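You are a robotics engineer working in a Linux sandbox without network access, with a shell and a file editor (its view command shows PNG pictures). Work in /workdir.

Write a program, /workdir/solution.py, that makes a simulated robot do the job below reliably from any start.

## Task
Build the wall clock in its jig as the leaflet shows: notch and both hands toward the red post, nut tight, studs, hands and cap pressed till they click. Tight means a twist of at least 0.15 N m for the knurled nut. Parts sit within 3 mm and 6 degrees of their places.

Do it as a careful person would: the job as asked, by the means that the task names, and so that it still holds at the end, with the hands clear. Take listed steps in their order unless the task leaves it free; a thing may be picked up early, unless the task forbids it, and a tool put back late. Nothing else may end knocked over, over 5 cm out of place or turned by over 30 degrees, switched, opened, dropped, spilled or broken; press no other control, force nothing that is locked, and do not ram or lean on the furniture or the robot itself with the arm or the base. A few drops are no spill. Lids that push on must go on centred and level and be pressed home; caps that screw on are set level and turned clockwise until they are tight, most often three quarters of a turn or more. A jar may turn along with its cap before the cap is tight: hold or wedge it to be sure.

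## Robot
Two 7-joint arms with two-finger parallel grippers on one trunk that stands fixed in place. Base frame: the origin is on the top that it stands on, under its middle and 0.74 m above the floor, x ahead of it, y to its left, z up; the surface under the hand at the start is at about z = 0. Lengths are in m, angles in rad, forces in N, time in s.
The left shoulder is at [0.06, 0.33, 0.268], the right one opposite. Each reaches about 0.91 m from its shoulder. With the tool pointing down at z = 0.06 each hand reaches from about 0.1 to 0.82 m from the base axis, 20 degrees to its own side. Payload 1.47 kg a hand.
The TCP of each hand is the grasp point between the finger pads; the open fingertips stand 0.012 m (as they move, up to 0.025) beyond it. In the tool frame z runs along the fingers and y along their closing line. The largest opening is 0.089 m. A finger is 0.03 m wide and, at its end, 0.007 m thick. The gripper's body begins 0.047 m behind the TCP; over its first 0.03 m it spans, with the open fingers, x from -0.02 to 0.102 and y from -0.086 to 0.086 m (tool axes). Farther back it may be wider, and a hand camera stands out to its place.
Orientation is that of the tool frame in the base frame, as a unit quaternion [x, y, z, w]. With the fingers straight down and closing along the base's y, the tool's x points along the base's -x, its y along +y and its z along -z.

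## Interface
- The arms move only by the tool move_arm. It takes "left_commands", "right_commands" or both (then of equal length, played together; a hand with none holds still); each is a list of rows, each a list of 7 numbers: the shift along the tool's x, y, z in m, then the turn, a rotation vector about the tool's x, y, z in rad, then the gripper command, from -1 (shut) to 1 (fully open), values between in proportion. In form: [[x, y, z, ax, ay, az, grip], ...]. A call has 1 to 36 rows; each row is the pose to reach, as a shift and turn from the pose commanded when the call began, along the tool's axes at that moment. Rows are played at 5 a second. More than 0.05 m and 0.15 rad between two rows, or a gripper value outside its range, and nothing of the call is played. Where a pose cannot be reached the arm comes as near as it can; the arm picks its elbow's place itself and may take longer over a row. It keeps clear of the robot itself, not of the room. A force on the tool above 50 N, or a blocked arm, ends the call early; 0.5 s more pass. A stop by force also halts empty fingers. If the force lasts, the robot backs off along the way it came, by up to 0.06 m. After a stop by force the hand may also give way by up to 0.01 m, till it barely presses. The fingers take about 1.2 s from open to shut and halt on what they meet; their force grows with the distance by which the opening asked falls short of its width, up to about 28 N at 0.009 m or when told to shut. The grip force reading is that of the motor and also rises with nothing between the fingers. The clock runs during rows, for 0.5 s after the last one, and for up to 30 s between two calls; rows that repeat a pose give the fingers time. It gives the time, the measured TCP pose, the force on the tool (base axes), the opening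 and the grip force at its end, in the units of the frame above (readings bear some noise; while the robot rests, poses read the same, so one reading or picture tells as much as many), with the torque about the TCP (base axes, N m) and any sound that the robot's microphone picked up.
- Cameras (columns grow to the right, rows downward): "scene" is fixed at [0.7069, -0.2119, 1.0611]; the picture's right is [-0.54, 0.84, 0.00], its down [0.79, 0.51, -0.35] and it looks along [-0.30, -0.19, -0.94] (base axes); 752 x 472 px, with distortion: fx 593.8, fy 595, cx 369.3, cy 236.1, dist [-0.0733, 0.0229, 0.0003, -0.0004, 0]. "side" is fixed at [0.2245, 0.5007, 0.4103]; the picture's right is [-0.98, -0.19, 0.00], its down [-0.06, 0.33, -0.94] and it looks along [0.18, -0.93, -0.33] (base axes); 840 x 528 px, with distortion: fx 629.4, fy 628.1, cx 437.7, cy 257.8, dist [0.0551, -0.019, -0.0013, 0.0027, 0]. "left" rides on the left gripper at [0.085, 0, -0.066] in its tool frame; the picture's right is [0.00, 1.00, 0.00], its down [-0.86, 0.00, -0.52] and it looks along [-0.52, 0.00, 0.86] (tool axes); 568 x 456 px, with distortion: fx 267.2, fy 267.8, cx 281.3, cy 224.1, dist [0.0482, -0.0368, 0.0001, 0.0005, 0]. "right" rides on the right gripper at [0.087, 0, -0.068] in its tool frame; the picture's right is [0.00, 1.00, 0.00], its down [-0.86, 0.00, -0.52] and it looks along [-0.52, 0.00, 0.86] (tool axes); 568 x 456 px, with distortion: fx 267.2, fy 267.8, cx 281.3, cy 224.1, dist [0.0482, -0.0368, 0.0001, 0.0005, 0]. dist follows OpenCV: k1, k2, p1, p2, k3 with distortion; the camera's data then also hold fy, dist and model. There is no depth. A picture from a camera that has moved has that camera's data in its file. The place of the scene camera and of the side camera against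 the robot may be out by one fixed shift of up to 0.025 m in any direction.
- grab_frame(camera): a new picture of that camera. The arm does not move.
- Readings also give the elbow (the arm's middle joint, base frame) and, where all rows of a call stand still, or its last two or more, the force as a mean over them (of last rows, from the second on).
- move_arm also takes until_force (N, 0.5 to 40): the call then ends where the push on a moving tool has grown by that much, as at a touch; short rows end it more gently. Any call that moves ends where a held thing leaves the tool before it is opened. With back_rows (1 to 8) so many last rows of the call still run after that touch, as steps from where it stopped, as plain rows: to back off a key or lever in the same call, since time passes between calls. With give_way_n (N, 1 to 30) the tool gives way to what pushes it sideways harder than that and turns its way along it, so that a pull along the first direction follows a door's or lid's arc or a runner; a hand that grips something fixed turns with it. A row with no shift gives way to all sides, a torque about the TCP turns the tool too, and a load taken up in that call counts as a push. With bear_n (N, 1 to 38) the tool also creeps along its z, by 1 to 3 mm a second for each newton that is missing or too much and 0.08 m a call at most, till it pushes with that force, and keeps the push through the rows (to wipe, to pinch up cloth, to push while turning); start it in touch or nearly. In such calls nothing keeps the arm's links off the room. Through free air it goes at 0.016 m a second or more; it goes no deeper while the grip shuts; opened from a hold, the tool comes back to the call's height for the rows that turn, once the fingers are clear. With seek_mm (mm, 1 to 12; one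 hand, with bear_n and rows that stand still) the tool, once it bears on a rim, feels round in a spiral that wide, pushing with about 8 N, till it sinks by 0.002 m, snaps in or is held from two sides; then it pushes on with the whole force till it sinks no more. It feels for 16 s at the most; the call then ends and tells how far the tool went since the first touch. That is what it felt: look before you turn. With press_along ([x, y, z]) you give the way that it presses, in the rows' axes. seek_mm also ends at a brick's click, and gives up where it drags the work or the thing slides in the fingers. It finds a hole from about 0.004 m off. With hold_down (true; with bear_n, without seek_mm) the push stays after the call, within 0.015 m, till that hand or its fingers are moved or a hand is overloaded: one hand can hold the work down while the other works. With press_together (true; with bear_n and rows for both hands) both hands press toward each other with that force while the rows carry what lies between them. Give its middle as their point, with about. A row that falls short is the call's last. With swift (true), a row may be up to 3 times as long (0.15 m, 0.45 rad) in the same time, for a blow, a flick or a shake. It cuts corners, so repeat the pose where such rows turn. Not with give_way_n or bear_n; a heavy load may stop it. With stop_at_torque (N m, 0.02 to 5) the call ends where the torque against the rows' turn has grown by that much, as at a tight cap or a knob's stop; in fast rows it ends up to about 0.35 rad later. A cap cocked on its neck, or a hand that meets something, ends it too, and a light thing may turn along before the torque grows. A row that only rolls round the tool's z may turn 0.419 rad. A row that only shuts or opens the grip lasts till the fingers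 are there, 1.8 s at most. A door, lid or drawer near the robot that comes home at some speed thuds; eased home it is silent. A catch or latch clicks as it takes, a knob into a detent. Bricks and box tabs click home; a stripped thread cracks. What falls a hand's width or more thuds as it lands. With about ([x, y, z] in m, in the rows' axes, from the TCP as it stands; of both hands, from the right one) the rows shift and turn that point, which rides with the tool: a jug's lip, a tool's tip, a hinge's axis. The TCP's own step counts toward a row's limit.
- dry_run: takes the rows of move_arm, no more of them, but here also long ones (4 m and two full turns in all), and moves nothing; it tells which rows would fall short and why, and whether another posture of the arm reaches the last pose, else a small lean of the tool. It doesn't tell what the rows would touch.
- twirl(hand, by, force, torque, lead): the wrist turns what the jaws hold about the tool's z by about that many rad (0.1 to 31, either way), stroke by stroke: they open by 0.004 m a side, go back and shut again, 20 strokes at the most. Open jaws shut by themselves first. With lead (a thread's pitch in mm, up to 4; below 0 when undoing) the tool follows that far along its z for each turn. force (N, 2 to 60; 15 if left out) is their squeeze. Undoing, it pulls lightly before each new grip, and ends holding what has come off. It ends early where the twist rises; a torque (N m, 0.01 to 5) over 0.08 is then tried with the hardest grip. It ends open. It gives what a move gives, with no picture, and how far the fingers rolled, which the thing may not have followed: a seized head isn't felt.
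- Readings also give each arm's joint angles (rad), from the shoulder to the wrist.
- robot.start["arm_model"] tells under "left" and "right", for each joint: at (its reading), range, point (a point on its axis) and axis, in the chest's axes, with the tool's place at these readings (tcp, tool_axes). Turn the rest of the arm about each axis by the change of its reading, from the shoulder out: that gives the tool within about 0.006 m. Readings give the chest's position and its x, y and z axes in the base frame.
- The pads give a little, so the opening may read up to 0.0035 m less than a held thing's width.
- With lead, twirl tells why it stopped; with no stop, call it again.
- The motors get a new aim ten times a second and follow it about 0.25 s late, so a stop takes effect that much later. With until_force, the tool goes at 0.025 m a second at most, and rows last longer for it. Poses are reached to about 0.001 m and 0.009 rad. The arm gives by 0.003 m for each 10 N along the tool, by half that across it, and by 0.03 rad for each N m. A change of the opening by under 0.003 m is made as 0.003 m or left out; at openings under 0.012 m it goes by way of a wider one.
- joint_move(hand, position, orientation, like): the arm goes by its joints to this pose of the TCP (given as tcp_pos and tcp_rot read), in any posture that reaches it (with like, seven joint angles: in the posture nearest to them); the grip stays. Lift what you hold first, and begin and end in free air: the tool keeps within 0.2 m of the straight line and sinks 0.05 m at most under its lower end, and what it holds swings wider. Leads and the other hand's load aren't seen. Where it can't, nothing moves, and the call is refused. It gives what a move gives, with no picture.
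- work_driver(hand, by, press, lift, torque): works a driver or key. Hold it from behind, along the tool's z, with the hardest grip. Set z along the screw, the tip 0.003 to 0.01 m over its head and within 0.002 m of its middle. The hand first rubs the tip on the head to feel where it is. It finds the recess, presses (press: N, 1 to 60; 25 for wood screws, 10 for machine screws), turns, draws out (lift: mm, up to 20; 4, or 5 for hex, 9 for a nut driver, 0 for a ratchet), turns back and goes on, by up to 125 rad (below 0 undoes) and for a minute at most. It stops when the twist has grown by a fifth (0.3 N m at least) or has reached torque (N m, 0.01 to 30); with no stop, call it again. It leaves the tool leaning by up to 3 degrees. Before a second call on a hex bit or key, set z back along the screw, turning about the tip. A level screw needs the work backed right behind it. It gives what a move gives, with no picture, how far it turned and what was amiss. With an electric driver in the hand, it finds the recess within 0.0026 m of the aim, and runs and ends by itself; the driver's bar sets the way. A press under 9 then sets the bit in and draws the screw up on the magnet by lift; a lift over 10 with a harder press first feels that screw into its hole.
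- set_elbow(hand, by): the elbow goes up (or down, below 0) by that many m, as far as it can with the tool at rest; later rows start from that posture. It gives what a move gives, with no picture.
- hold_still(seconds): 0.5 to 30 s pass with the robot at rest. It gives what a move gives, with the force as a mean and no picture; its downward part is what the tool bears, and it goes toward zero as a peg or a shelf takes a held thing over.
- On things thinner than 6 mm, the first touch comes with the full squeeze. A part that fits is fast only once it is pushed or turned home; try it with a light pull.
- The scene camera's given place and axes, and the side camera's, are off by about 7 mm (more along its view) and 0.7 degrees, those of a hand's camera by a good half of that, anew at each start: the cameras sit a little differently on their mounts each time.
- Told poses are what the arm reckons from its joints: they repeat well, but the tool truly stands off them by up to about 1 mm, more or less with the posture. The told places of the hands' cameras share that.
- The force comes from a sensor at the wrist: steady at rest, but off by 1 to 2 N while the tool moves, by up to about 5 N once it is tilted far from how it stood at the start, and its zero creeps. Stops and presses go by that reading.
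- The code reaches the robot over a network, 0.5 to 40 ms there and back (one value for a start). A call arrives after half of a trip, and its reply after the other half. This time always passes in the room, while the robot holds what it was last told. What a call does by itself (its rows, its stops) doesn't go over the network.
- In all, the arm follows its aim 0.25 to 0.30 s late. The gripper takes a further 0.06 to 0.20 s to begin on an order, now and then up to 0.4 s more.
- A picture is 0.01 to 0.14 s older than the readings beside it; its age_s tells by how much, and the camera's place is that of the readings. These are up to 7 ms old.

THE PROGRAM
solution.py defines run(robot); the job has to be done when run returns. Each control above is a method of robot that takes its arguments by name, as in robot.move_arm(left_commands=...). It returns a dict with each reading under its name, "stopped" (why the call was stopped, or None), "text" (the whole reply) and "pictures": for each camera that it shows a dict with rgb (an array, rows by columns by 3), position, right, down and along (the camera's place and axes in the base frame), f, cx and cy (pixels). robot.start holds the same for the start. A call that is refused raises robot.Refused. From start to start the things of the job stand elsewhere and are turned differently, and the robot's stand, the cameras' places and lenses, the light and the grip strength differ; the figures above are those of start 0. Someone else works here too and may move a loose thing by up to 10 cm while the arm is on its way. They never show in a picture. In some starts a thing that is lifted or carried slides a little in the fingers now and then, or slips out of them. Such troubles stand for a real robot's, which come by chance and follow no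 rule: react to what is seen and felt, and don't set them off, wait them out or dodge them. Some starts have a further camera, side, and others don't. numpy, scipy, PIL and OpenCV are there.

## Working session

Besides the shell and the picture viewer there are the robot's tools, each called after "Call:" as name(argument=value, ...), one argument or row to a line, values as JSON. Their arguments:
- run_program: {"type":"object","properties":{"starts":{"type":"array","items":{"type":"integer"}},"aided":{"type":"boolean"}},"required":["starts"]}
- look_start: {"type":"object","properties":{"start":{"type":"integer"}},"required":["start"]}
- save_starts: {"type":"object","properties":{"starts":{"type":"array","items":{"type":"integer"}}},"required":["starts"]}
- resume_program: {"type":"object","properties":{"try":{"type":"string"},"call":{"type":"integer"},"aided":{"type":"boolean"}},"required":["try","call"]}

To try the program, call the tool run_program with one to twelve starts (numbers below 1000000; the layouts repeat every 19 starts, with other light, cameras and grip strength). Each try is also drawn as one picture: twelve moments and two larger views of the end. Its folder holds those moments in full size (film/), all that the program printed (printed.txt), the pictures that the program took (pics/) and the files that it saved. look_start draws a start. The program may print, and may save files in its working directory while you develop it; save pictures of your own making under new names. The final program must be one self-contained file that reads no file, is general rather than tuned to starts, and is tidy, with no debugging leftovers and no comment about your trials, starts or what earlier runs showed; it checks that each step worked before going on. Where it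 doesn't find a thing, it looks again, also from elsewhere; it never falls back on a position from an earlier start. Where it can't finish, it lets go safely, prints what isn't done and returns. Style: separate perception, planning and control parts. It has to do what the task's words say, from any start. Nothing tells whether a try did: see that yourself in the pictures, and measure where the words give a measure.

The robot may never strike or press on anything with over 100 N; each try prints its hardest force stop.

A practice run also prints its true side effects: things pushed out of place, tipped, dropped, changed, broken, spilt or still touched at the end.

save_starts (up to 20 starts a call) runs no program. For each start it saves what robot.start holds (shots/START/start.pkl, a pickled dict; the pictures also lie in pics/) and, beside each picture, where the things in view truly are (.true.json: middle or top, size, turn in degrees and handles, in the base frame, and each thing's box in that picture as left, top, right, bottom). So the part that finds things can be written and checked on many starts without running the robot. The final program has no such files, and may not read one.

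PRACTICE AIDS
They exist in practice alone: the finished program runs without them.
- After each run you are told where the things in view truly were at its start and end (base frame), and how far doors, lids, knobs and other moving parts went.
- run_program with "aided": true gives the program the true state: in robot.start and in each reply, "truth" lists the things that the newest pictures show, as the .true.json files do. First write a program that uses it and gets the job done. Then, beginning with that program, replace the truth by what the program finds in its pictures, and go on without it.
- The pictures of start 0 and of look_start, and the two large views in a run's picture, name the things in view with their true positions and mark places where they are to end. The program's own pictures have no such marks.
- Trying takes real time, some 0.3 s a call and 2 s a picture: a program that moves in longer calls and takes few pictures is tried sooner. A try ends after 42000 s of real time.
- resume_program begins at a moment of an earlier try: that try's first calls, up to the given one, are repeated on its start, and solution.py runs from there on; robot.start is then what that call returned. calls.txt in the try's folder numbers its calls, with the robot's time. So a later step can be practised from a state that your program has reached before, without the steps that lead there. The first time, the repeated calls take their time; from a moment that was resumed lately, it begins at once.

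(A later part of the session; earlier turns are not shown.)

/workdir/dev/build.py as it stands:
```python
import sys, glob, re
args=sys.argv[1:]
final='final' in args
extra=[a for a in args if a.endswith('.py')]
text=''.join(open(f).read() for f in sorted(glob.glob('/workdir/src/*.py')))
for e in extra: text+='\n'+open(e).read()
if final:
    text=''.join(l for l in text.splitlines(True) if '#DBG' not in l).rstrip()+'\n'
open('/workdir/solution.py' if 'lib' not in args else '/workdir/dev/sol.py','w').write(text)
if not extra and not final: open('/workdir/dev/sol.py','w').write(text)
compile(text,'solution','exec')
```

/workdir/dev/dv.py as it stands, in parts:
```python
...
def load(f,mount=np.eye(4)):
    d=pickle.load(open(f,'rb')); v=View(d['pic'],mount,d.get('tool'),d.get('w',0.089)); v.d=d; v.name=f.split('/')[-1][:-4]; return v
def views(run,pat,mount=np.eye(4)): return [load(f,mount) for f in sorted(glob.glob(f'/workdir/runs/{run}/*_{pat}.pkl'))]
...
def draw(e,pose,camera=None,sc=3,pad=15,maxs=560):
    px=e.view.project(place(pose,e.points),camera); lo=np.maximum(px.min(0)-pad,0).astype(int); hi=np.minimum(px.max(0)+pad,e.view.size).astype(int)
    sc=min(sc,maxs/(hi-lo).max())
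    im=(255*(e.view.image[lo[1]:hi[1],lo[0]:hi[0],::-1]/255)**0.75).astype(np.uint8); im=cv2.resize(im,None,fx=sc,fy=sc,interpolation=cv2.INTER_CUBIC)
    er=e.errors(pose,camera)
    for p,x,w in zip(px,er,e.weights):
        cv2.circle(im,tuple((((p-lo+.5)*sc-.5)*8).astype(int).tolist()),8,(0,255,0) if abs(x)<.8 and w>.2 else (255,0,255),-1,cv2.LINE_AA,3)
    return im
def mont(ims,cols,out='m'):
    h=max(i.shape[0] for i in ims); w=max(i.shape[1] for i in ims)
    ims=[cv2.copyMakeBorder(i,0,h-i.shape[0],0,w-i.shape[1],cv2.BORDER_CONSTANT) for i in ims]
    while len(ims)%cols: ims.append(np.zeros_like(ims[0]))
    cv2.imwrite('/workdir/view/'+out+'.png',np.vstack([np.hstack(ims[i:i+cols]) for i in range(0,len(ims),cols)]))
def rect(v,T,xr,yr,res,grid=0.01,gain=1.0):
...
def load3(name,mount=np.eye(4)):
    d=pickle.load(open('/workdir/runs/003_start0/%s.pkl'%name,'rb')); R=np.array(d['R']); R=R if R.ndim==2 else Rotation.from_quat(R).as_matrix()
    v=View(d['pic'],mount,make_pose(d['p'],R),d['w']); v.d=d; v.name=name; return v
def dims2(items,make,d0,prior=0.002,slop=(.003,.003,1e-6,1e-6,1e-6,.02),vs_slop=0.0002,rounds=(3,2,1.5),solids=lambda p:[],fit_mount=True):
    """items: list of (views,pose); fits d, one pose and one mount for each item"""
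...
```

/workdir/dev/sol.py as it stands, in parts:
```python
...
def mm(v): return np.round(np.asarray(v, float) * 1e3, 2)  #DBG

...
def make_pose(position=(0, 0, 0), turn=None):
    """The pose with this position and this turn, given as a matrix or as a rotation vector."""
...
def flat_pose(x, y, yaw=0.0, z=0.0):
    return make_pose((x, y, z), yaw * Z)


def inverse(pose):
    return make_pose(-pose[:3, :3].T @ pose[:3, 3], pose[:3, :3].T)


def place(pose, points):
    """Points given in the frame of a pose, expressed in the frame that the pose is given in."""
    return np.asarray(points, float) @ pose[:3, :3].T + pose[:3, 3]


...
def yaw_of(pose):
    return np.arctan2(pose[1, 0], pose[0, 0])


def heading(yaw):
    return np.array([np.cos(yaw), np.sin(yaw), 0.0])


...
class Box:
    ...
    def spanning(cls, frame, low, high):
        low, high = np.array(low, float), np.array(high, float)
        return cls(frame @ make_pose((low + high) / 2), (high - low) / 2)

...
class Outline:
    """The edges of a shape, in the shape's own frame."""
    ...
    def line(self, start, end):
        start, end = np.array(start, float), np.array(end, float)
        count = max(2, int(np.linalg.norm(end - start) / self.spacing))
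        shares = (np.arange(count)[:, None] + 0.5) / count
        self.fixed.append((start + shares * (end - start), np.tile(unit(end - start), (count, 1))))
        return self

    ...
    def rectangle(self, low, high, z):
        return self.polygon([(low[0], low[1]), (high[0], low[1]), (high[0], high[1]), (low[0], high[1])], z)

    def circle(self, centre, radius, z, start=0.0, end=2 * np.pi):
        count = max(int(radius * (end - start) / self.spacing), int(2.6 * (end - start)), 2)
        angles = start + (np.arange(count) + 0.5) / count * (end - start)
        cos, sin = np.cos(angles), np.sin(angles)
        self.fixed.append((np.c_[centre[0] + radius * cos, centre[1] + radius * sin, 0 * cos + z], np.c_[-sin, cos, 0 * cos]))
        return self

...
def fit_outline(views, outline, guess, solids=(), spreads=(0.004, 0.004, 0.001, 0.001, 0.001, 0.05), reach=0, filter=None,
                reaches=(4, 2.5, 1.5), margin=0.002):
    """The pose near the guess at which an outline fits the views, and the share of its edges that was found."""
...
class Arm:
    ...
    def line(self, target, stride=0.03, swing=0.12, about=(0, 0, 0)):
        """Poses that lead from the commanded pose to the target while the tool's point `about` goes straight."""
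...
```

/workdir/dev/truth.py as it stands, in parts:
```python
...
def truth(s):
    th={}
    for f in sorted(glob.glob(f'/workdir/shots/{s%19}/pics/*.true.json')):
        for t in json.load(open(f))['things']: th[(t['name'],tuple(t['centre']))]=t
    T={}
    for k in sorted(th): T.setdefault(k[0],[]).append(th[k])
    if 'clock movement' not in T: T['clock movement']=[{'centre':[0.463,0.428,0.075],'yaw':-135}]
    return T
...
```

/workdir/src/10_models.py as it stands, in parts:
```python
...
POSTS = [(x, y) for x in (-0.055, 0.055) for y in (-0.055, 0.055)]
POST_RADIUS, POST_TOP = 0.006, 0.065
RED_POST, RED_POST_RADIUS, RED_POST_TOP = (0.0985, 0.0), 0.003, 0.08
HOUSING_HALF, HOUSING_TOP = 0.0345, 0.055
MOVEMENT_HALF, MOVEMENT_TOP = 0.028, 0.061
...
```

View /workdir/view/m.png

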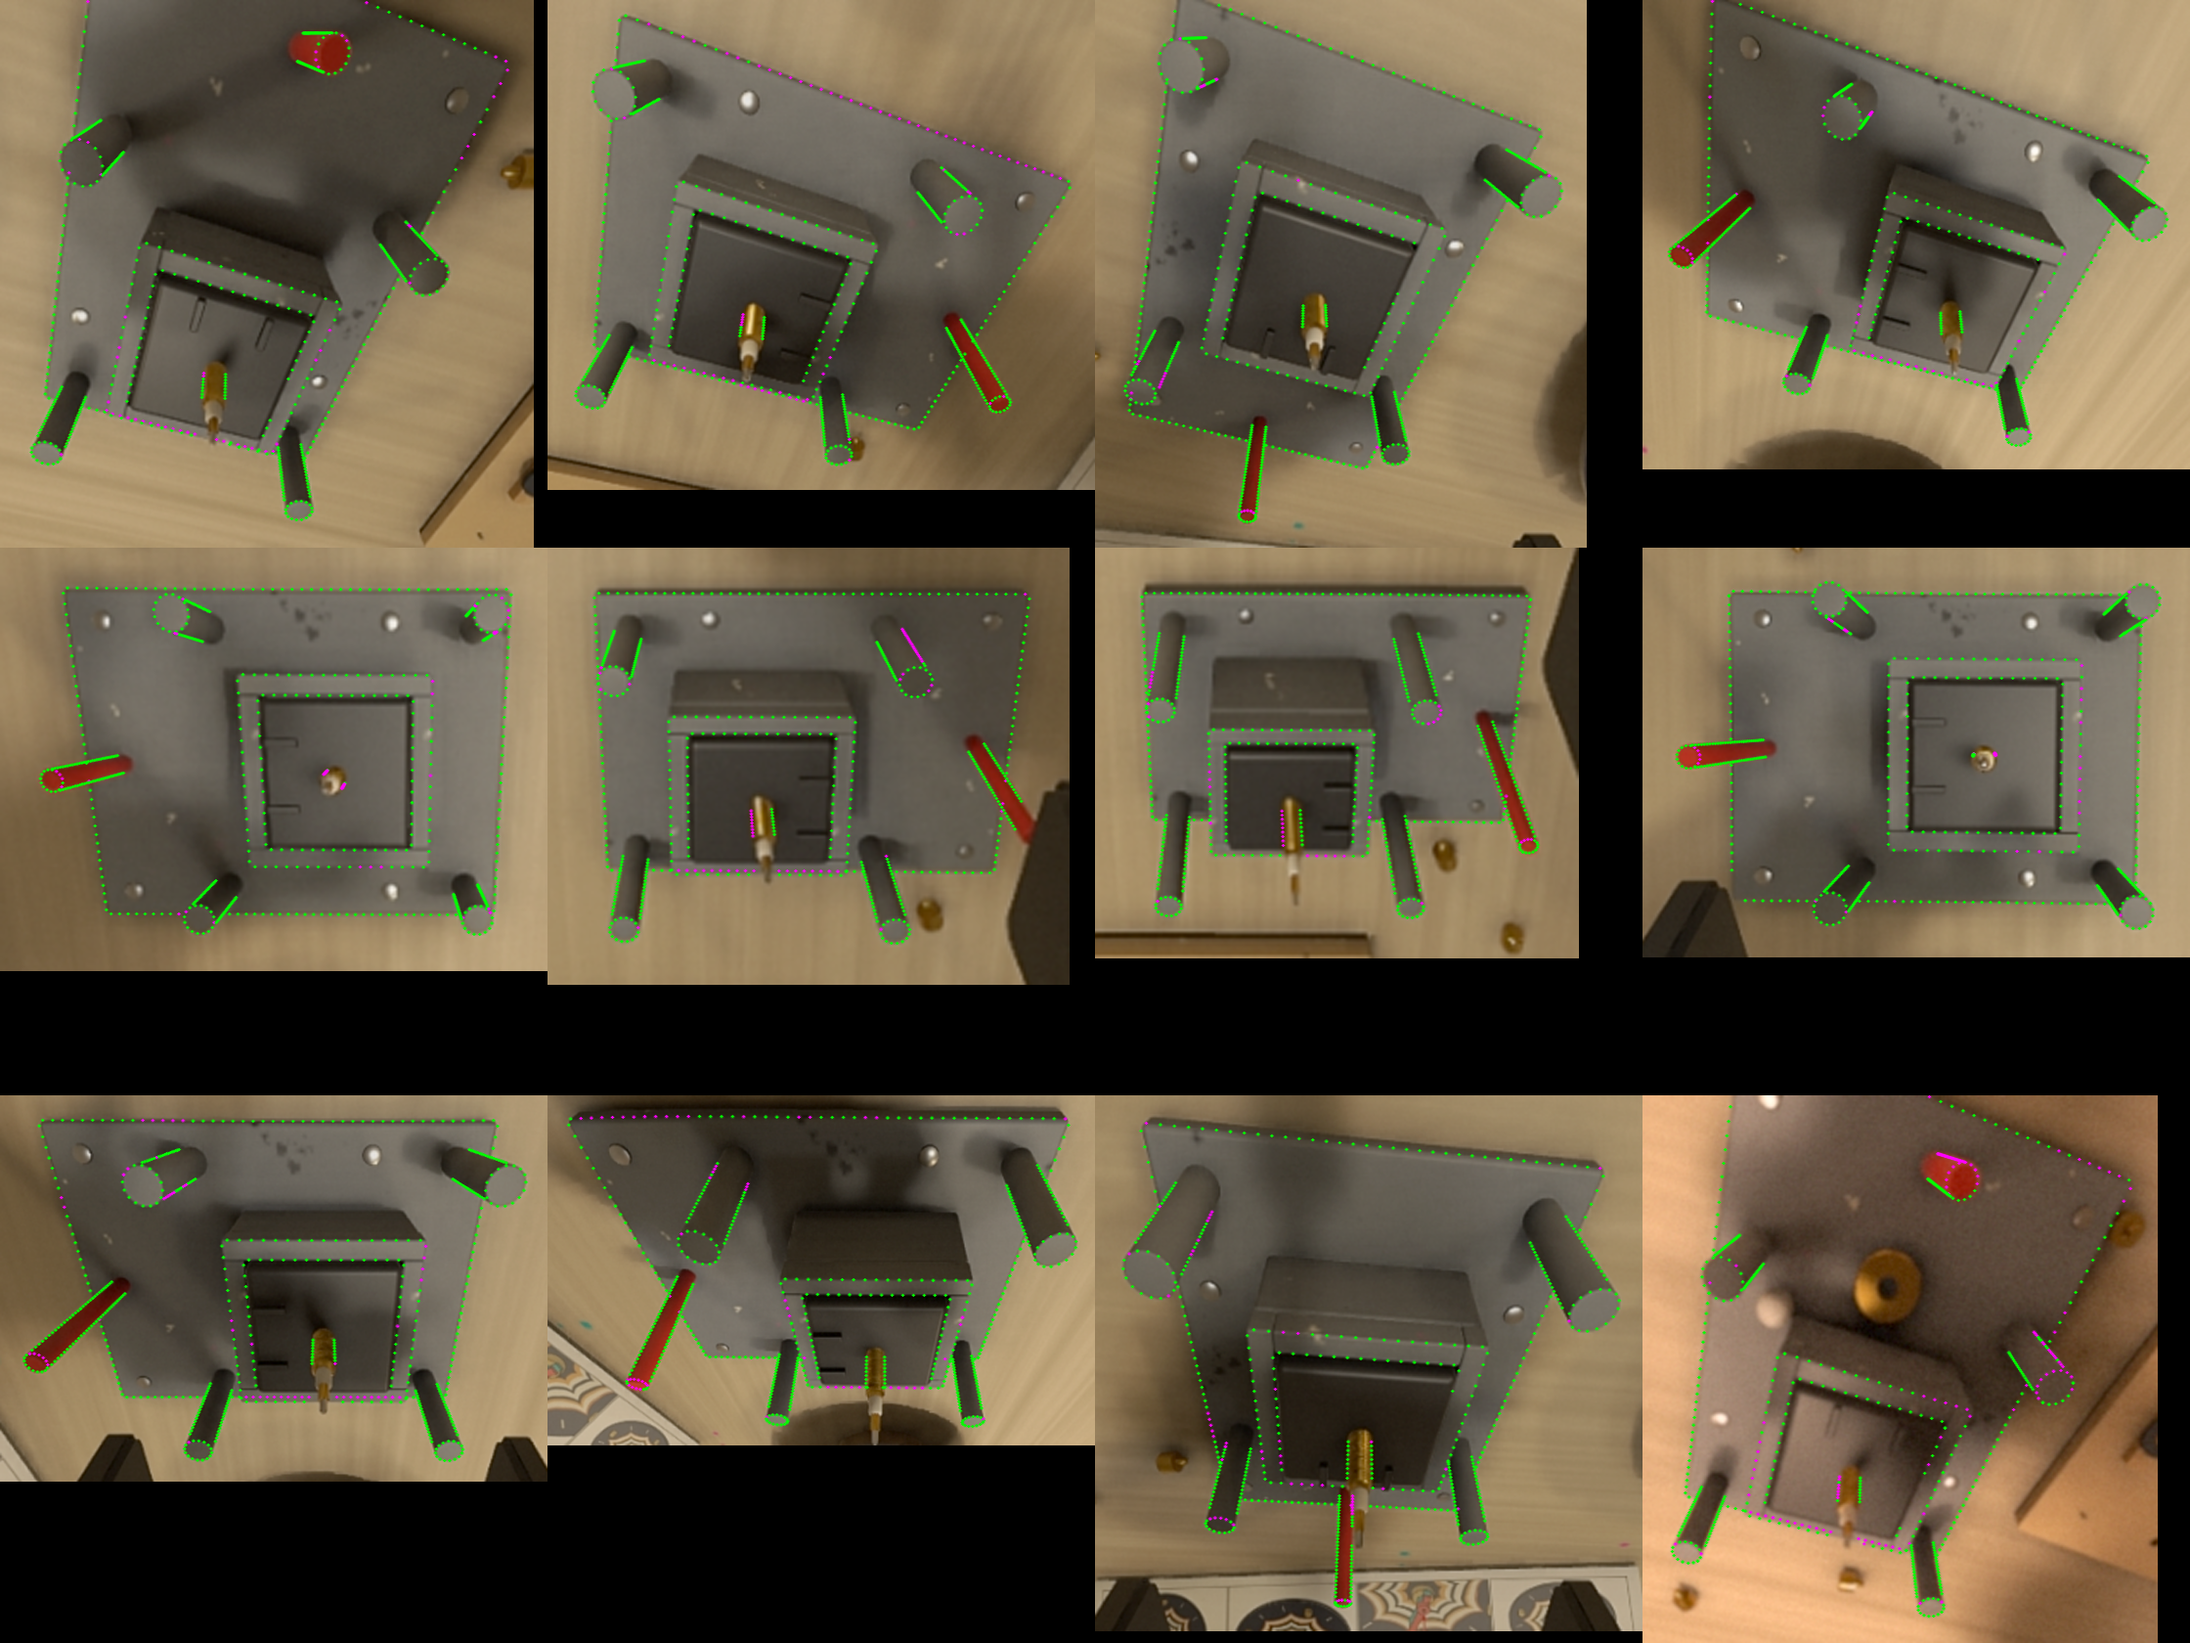

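```bash
cd /workdir && python3 - <<'EOF'
import re
p='src/10_models.py'; t=open(p).read()
t=t.replace("POST_RADIUS, POST_TOP = 0.006, 0.065","POST_RADIUS, POST_TOP = 0.0059, 0.0663").replace("(0.0985, 0.0), 0.003, 0.08","(0.098, 0.0), 0.0039, 0.08").replace("HOUSING_HALF, HOUSING_TOP = 0.0345, 0.055","HOUSING_HALF, POCKET_HALF, HOUSING_TOP = 0.0358, 0.0288, 0.057")
open(p,'w').write(t)
EOF
cat > dev/t2.py <<'EOF'
from dv import *
M=pickle.load(open('/workdir/dev/mounts2.pkl','rb')); m,j=M['007_start0']
ims=[]
for n in ('jig1','jig2','jig3'):
    v=load3(n,m); a=v.eye-j[:3,3]; az=np.arctan2(a[1],a[0]); print(n,np.degrees(np.arctan2(a[2]-.09,np.hypot(*a[:2]))),np.linalg.norm(a-.09*Z))
    T=make_pose(j[:3,3],np.array([np.cross(Z,heading(az)),Z,heading(az)]).T)
    ims.append(rect(v,T,(-.015,.015),(.052,.112),0.0001,0.002,1.5))
mont(ims,3)
EOF
cd dev && python3 build.py lib && python3 t2.py
```

```text
jig1 54.196672700921155 0.13390812690213205
jig2 30.832714053989346 0.144605313382439
jig3 35.785908757621655 0.14203596472621563
```

View /workdir/view/m.png

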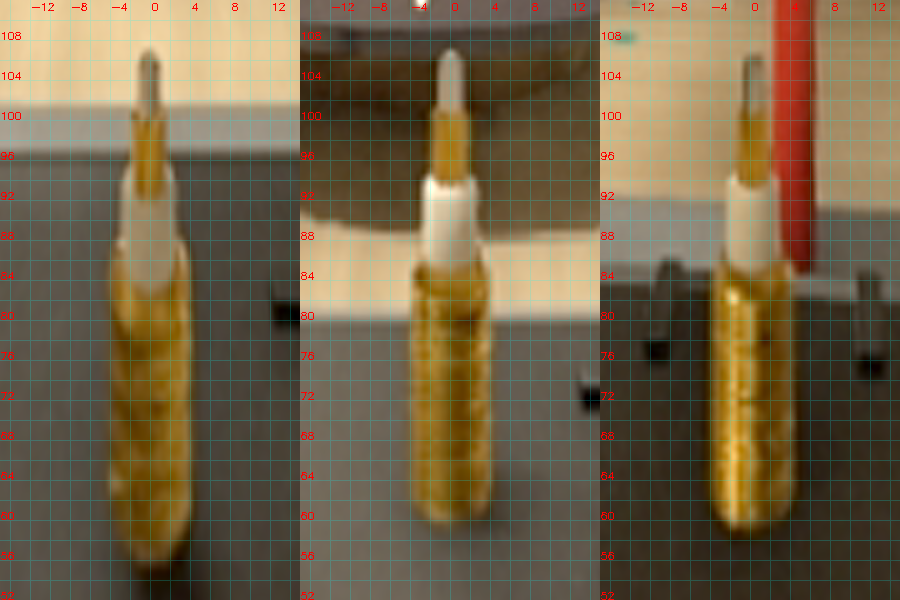

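```bash
cd /workdir && cat > dev/t2.py <<'EOF'
from dv import *
M=pickle.load(open('/workdir/dev/mounts2.pkl','rb'))
def make(d):
    o=Outline(0.003).circle((0,0),d['R'],0,0.08,2*np.pi-0.08).circle((0,0),d['c'],0)
    for k in range(4):
        c=d['H']*heading(k*np.pi/2)[:2]; o.circle(c,d['h'],0).circle(c,d['ring'],0)
    o.line((d['n0'],-d['nw'],0),(.0995,-d['nw'],0)).line((d['n0'],d['nw'],0),(.0995,d['nw'],0)).line((d['n0'],-d['nw'],0),(d['n0'],d['nw'],0))
    return o
d0=dict(R=.1,c=.0045,H=.082,h=.003,ring=.005,n0=.093,nw=.005)
items=[]
for k,(m,j) in M.items():
    f=tr.truth(int(k.split('start')[1]))['poured clock face'][0]; F=flat_pose(*f['centre'][:2],np.radians(f['yaw']+90),0.046)
    vs=views(k,'face',m)
    F,s=fit_outline(vs,make(d0),F,reach=8); print(s,mm(F[:3,3]),f)
    items.append((vs,F))
ims=[]
for vs,F in items:
    ims+=[rect(vs[0],F,(-.105,.105),(-.105,.105),0.0004),rect(vs[0],F,(.07,.105),(-.0175,.0175),0.00007,0.001,1.5),rect(vs[0],F,(-.0175,.0175),(-.0175,.0175),0.00007,0.001,1.5)]
mont(ims,3)
d,poses,sets=dims2(items,make,d0,slop=(.002,.002,.001,.002,.002,.02),fit_mount=False)
EOF
cd dev && python3 t2.py
```

```text
0.7725947521865889 [ 637.71 -591.8    47.67] {'name': 'poured clock face', 'centre': [0.636, -0.592, 0.043], 'size': [0.2, 0.2, 0.006], 'yaw': 104.0, 'tilt': 0, 'foot_top_z': [0.04, 0.046], 'box': [278, 219, 384, 253]}
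0.747887323943662 [469.96 443.05  46.71] {'name': 'poured clock face', 'centre': [0.47, 0.443, 0.043], 'size': [0.2, 0.2, 0.006], 'yaw': -129.0, 'tilt': 0, 'foot_top_z': [0.04, 0.046], 'box': [445, 340, 643, 443]}
{'R': 99.96, 'c': 4.55, 'H': 81.33, 'h': 4.34, 'ring': 4.41, 'n0': 93.21, 'nw': 4.86} 
support [0.9  0.87 0.84 0.8 ]
view slop [[0.05, 0.0, -0.0], [-0.05, -0.0, 0.0], [0.17, -0.06, 0.08], [-0.18, 0.06, -0.08]]
mount [ 2.01 -3.47  2.16] [-0.2383 -0.2491 -0.2908] pose [ 637.68 -591.77   47.75] -165.6182413384258
mount [ 2.71 -8.31 -2.68] [-0.0025  0.1315 -0.3856] pose [469.76 442.96  46.84] -38.400379732896006
```

View /workdir/view/m.png

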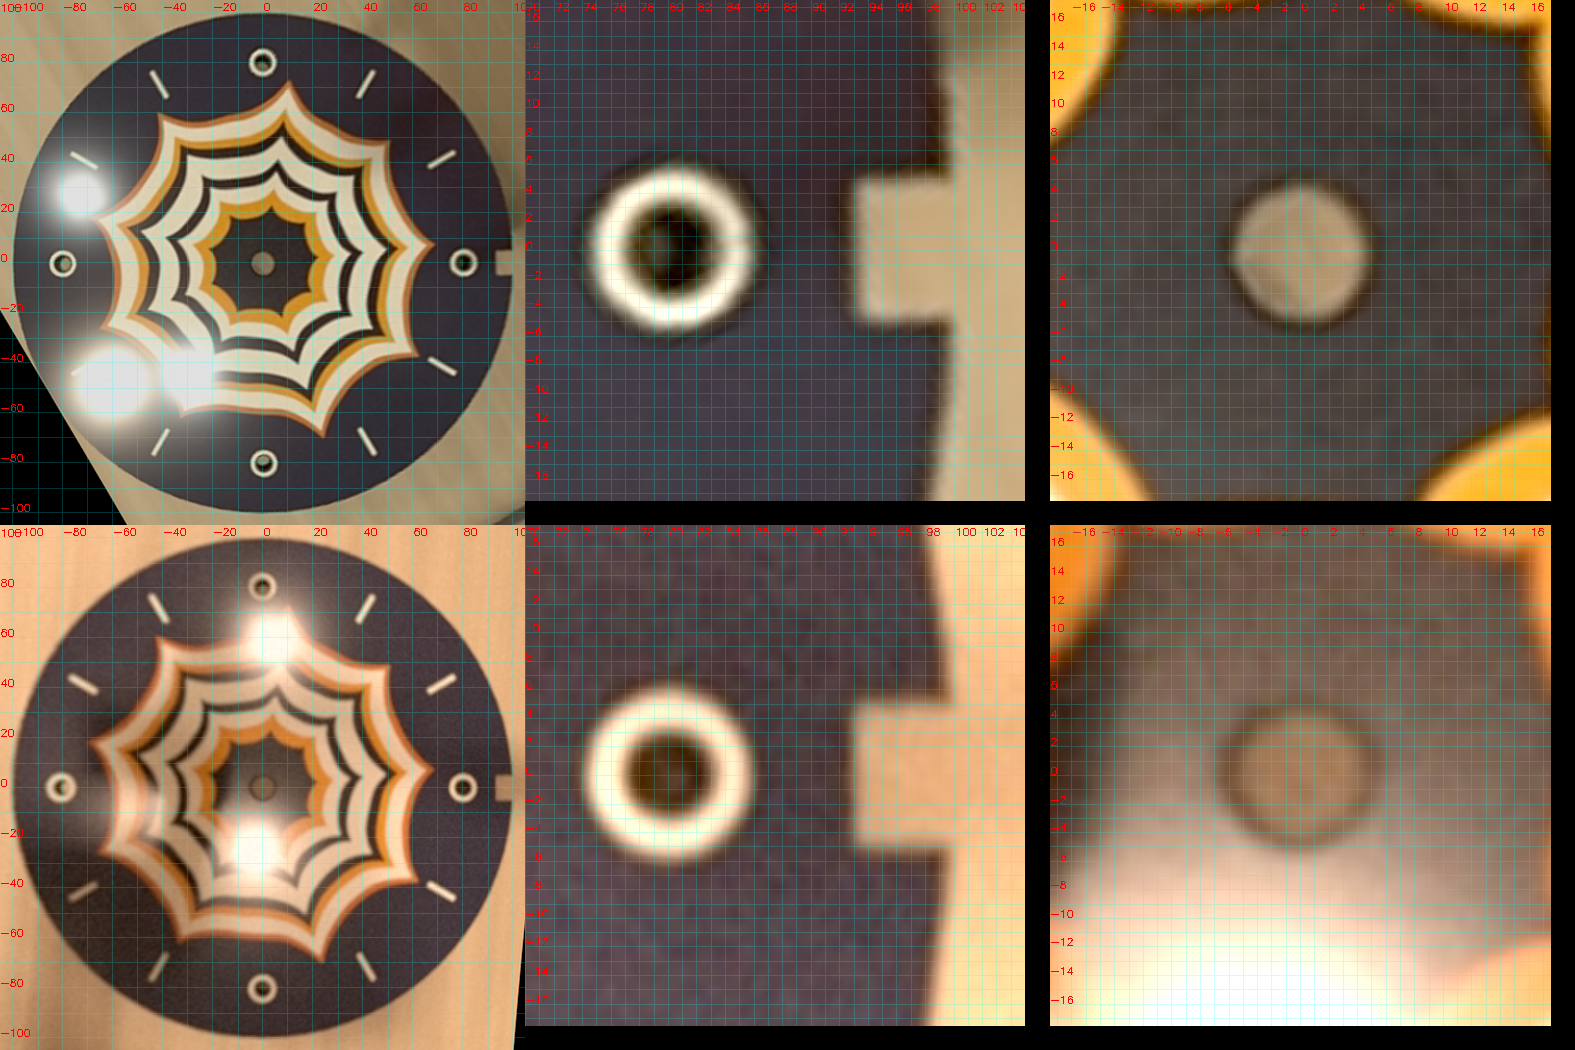

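```bash
cd /workdir && cat > dev/t2.py <<'EOF'
from dv import *
M=pickle.load(open('/workdir/dev/mounts2.pkl','rb'))
k='007_start0'; m,j=M[k]
b=tr.truth(0)['brass washer'][0]; B=flat_pose(*b['centre'][:2],np.radians(b['yaw']+90))@flat_pose(0.006,-0.05)
vs=views(k,'board',m)+[load3('b%d'%i,m) for i in range(4)]
o=Outline(0.004).rectangle((-.08,-.125),(.08,.125),.014).circle((-.006,.05),.01,.024).circle((-.006,.102),.0105,.025)
B,s=fit_outline(vs,o,B,reach=6,spreads=(.003,.003,.001,.001,.001,.02)); print(s,mm(B[:3,3]),np.degrees(yaw_of(B)))
for v in vs: print(v.name,mm(place(inverse(B),v.eye)))
pickle.dump(B,open('B0.pkl','wb'))
up=lambda z:B@make_pose(z*Z)
ims=[rect(vs[0],up(.0255),(.025,.075),(.03,.115),0.00012,0.002,1.3),rect(vs[2],up(.0255),(.025,.075),(-.095,.005),0.00014,0.002,1.3),rect(vs[0],up(.024),(-.03,.02),(.035,.12),0.00012,0.002,1.3),rect(vs[2],up(.024),(-.03,.02),(-.12,-.035),0.00012,0.002,1.3)]
mont(ims,4)
EOF
cd dev && python3 t2.py
```

```text
0.713784021071115 [ 280.49 -201.67    0.9 ] -134.70548834080998
11_board [ 53.79  55.8  162.3 ]
12_board [  9.45  17.02 162.79]
13_board [ 53.06 -74.11 161.96]
b0 [ 11.41  40.12 167.56]
b1 [ 11.66 -39.16 125.33]
b2 [ 48.94 -66.32 167.53]
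b3 [  87.51 -137.33  134.42]
```

View /workdir/view/m.png

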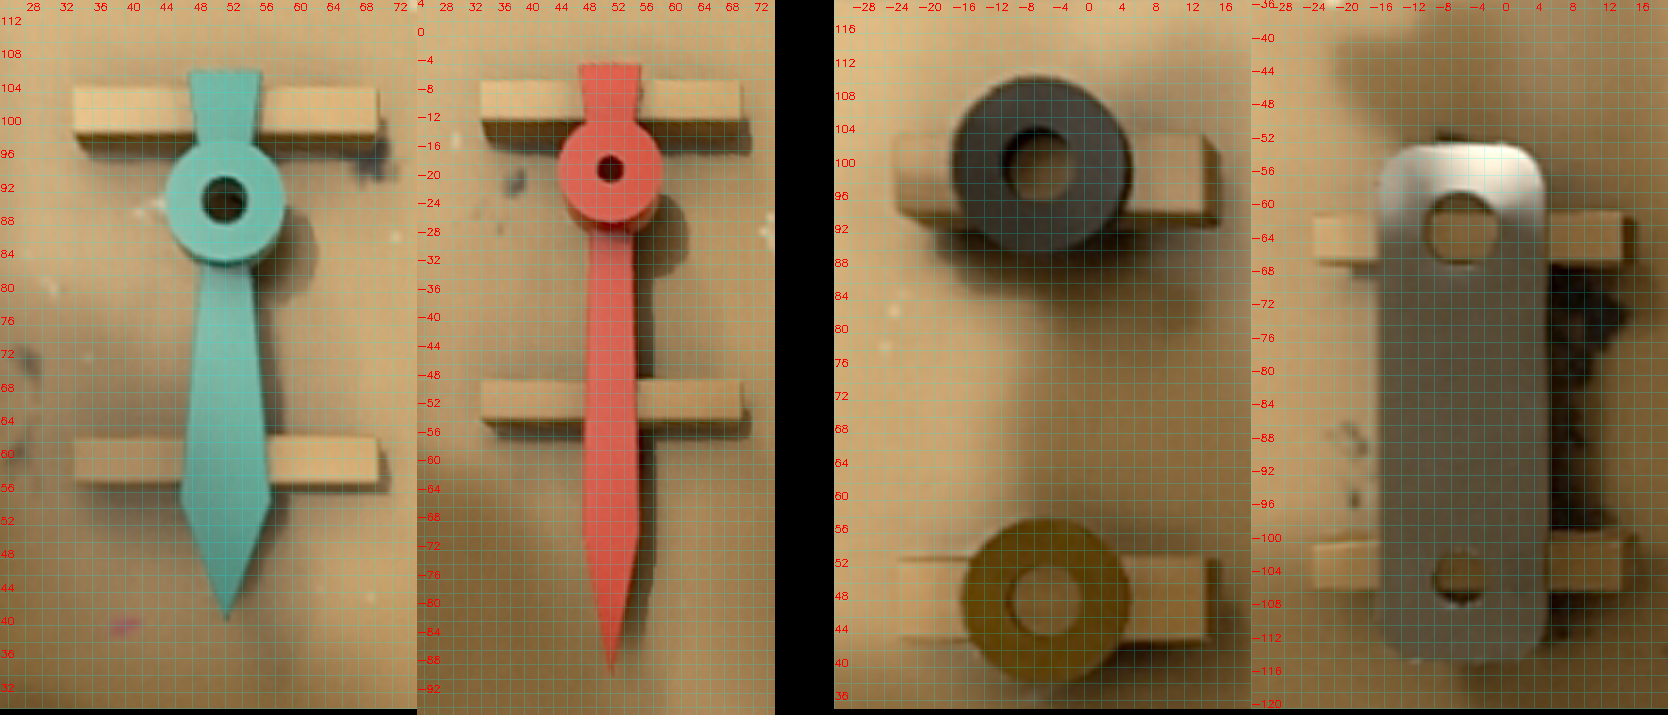

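```bash
cd /workdir && cat > dev/t3.py <<'EOF'
from dv import *
R={}
for s in range(19):
    T=tr.truth(s)
    if 'parts board' not in T: continue
    b=T['parts board'][0]; B=flat_pose(*b['centre'][:2],np.radians(b['yaw']+90))
    if s<2: print(b)
    for n in ('steel hanger','rubber washer','brass washer','short hour hand','long minute hand'):
        if n in T: t=T[n][0]; R.setdefault(n,[]).append([*place(inverse(B),t['centre'])*1e3,(t['yaw']-b['yaw'])%360])
for n,v in R.items(): print(n,np.mean(v,0),np.std(v,0))
EOF
cd dev && python3 t3.py; cat > t2.py <<'EOF'
from dv import *
M=pickle.load(open('/workdir/dev/mounts2.pkl','rb'))
items=[]
def make(d):
    o=Outline(0.002).rectangle((-d['U'],-d['V']),(d['U'],d['V']),d['Z'])
    o.circle((d['ru'],d['rv']),d['rR'],d['rz']).circle((d['ru'],d['rv']),d['rr'],d['rz'])
    o.circle((d['bu'],d['bv']),d['bR'],d['bz']).circle((d['bu'],d['bv']),d['br'],d['bz'])
    o.circle((d['hu'],d['hv']),d['hR'],d['hz']).circle((d['hu'],d['hv']),d['hr'],d['hz'])
    o.circle((d['mu'],d['mv']),d['hR'],d['hz']).circle((d['mu'],d['mv']),d['mr'],d['hz'])
    o.circle((d['gu'],d['gv']),d['gr'],d['gz']).circle((d['gu'],d['gv2']),d['gr2'],d['gz'])
    for s in (-1,1): o.line((d['gu']+s*d['gw'],-.108,d['gz']),(d['gu']+s*d['gw'],-.06,d['gz']))
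    for e in ('ge0','ge1'): o.line((-.009,d[e],d['gz']),(-.003,d[e],d['gz']))
    for k in range(4): o.circle((d['su'],d['sv%d'%k]),d['sr'],d['Z'])
    for s in (-1,1):
        o.line((d['hu']+s*d['h0'],d['hv']-.009,d['bladez']),(d['hu']+s*d['h1'],d['hv']-.035,d['bladez'])).line((d['hu']+s*d['h2'],d['hv']-.037,d['bladez']),(d['hu'],d['hv']-d['hL'],d['bladez']))
        o.line((d['mu']+s*d['m0'],d['mv']-.009,d['bladez']),(d['mu']+s*d['m1'],d['mv']-.049,d['bladez'])).line((d['mu']+s*d['m2'],d['mv']-.052,d['bladez']),(d['mu'],d['mv']-d['mL'],d['bladez']))
    return o
d0=dict(U=.08,V=.125,Z=.014,ru=-.006,rv=.100,rR=.0105,rr=.0045,rz=.025,bu=-.006,bv=.048,bR=.01,br=.0044,bz=.024,hu=.051,hv=.0895,hR=.007,hr=.0028,hz=.029,mu=.051,mv=-.0205,mr=.0018,gu=-.006,gv=-.063,gr=.0045,gv2=-.105,gr2=.0032,gz=.024,gw=.01,ge0=-.053,ge1=-.115,su=-.06,sv0=.051,sv1=-.001,sv2=-.053,sv3=-.105,sr=.003,h0=.003,h1=.0052,h2=.005,hL=.052,m0=.003,m1=.004,m2=.0038,mL=.072,bladez=.0235)
for k,(m,j) in M.items():
    b=tr.truth(int(k.split('start')[1]))['parts board'][0]; B=flat_pose(*b['centre'][:2],np.radians(b['yaw']+90))
    vs=views(k,'board',m)+([load3('b%d'%i,m) for i in range(4)] if k.endswith('t0') else [])
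    B,s=fit_outline(vs,make(d0),B,reach=6,spreads=(.003,.003,.001,.001,.001,.02)); print(s,mm(B[:3,3]),np.degrees(yaw_of(B)))
    items.append((vs,B))
d,poses,sets=dims2(items,make,d0,slop=(.002,.002,.001,.002,.002,.02),fit_mount=False,rounds=(3,2,1.5),solids=lambda B:[Box.spanning(B,(-.08,-.125,0),(.08,.125,.013))])
mont([draw(*s,maxs=800) for s in sets[:1]+sets[2:3]+sets[-4:-3]+sets[-2:-1]],2)
EOF
time python3 t2.py
```

```text
{'name': 'parts board', 'centre': [0.279, -0.202, 0.011], 'size': [0.25, 0.16, 0.022], 'yaw': 135.0, 'tilt': 0, 'foot_top_z': [0.0, 0.022], 'box': [392, 314, 619, 443]}
{'name': 'parts board', 'centre': [0.281, -0.229, 0.011], 'size': [0.25, 0.16, 0.022], 'yaw': 132.0, 'tilt': 0, 'foot_top_z': [0.0, 0.022], 'box': [393, 231, 560, 310]}
steel hanger [ -5.2186 -83.007   23.     270.    ] [0.5297 0.3929 0.     0.    ]
rubber washer [-5.1205 99.9207 24.      0.    ] [0.3235 0.3506 0.     0.    ]
brass washer [-5.1144 47.9005 23.      0.    ] [0.3994 0.5364 0.     0.    ]
short hour hand [ 51.8469  73.5258  26.     270.    ] [0.3526 0.5187 0.     0.    ]
long minute hand [ 51.8297 -46.6459  26.     270.    ] [0.4459 0.6792 0.     0.    ]
0.5624370594159114 [ 280.47 -202.43    0.77] -134.6486352078431
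0.5385223231924141 [215.11  62.57   1.26] -50.80472498245935
{'U': 79.89, 'V': 124.96, 'Z': 14.09, 'ru': -5.04, 'rv': 100.13, 'rR': 10.43, 'rr': 4.41, 'rz': 25.09, 'bu': -5.03, 'bv': 48.04, 'bR': 10.06, 'br': 4.28, 'bz': 23.67, 'hu': 52.03, 'hv': 90.12, 'hR': 7.03, 'hr': 2.56, 'hz': 29.52, 'mu': 52.02, 'mv': -20.05, 'mr': 1.74, 'gu': -5.01, 'gv': -61.81, 'gr': 4.25, 'gv2': -104.06, 'gr2': 3.32, 'gz': 23.33, 'gw': 10.21, 'ge0': -51.85, 'ge1': -114.16, 'su': -58.07, 'sv0': 52.06, 'sv1': 0.03, 'sv2': -51.96, 'sv3': -103.99, 'sr': 2.84, 'h0': 3.32, 'h1': 5.5, 'h2': 4.95, 'hL': 50.41, 'm0': 3.13, 'm1': 3.97, 'm2': 3.37, 'mL': 70.75, 'bladez': 24.27} 
support [0.93 0.96 0.95 0.94 0.83 0.95 0.85 0.9  0.87 0.86 0.86]
view slop [[0.07, -0.16, 0.25], [-0.45, 0.28, -0.0], [0.12, -0.37, -0.07], [-0.62, 0.44, 0.4], [-0.39, 0.41, -0.16], [0.07, -0.07, 0.07], [0.0, -0.0, -0.38], [0.02, 0.09, 0.04], [-0.02, -0.0, 0.12], [-0.05, 0.03, -0.03], [0.05, -0.18, -0.26]]
mount [ 2.01 -3.47  2.16] [-0.2383 -0.2491 -0.2908] pose [ 280.45 -201.83    1.01] -134.68314771711067
mount [ 2.71 -8.31 -2.68] [-0.0025  0.1315 -0.3856] pose [214.64  62.98   1.29] -50.84387143162159
real	0m9.092s
user	0m14.333s
sys	0m0.135s
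```

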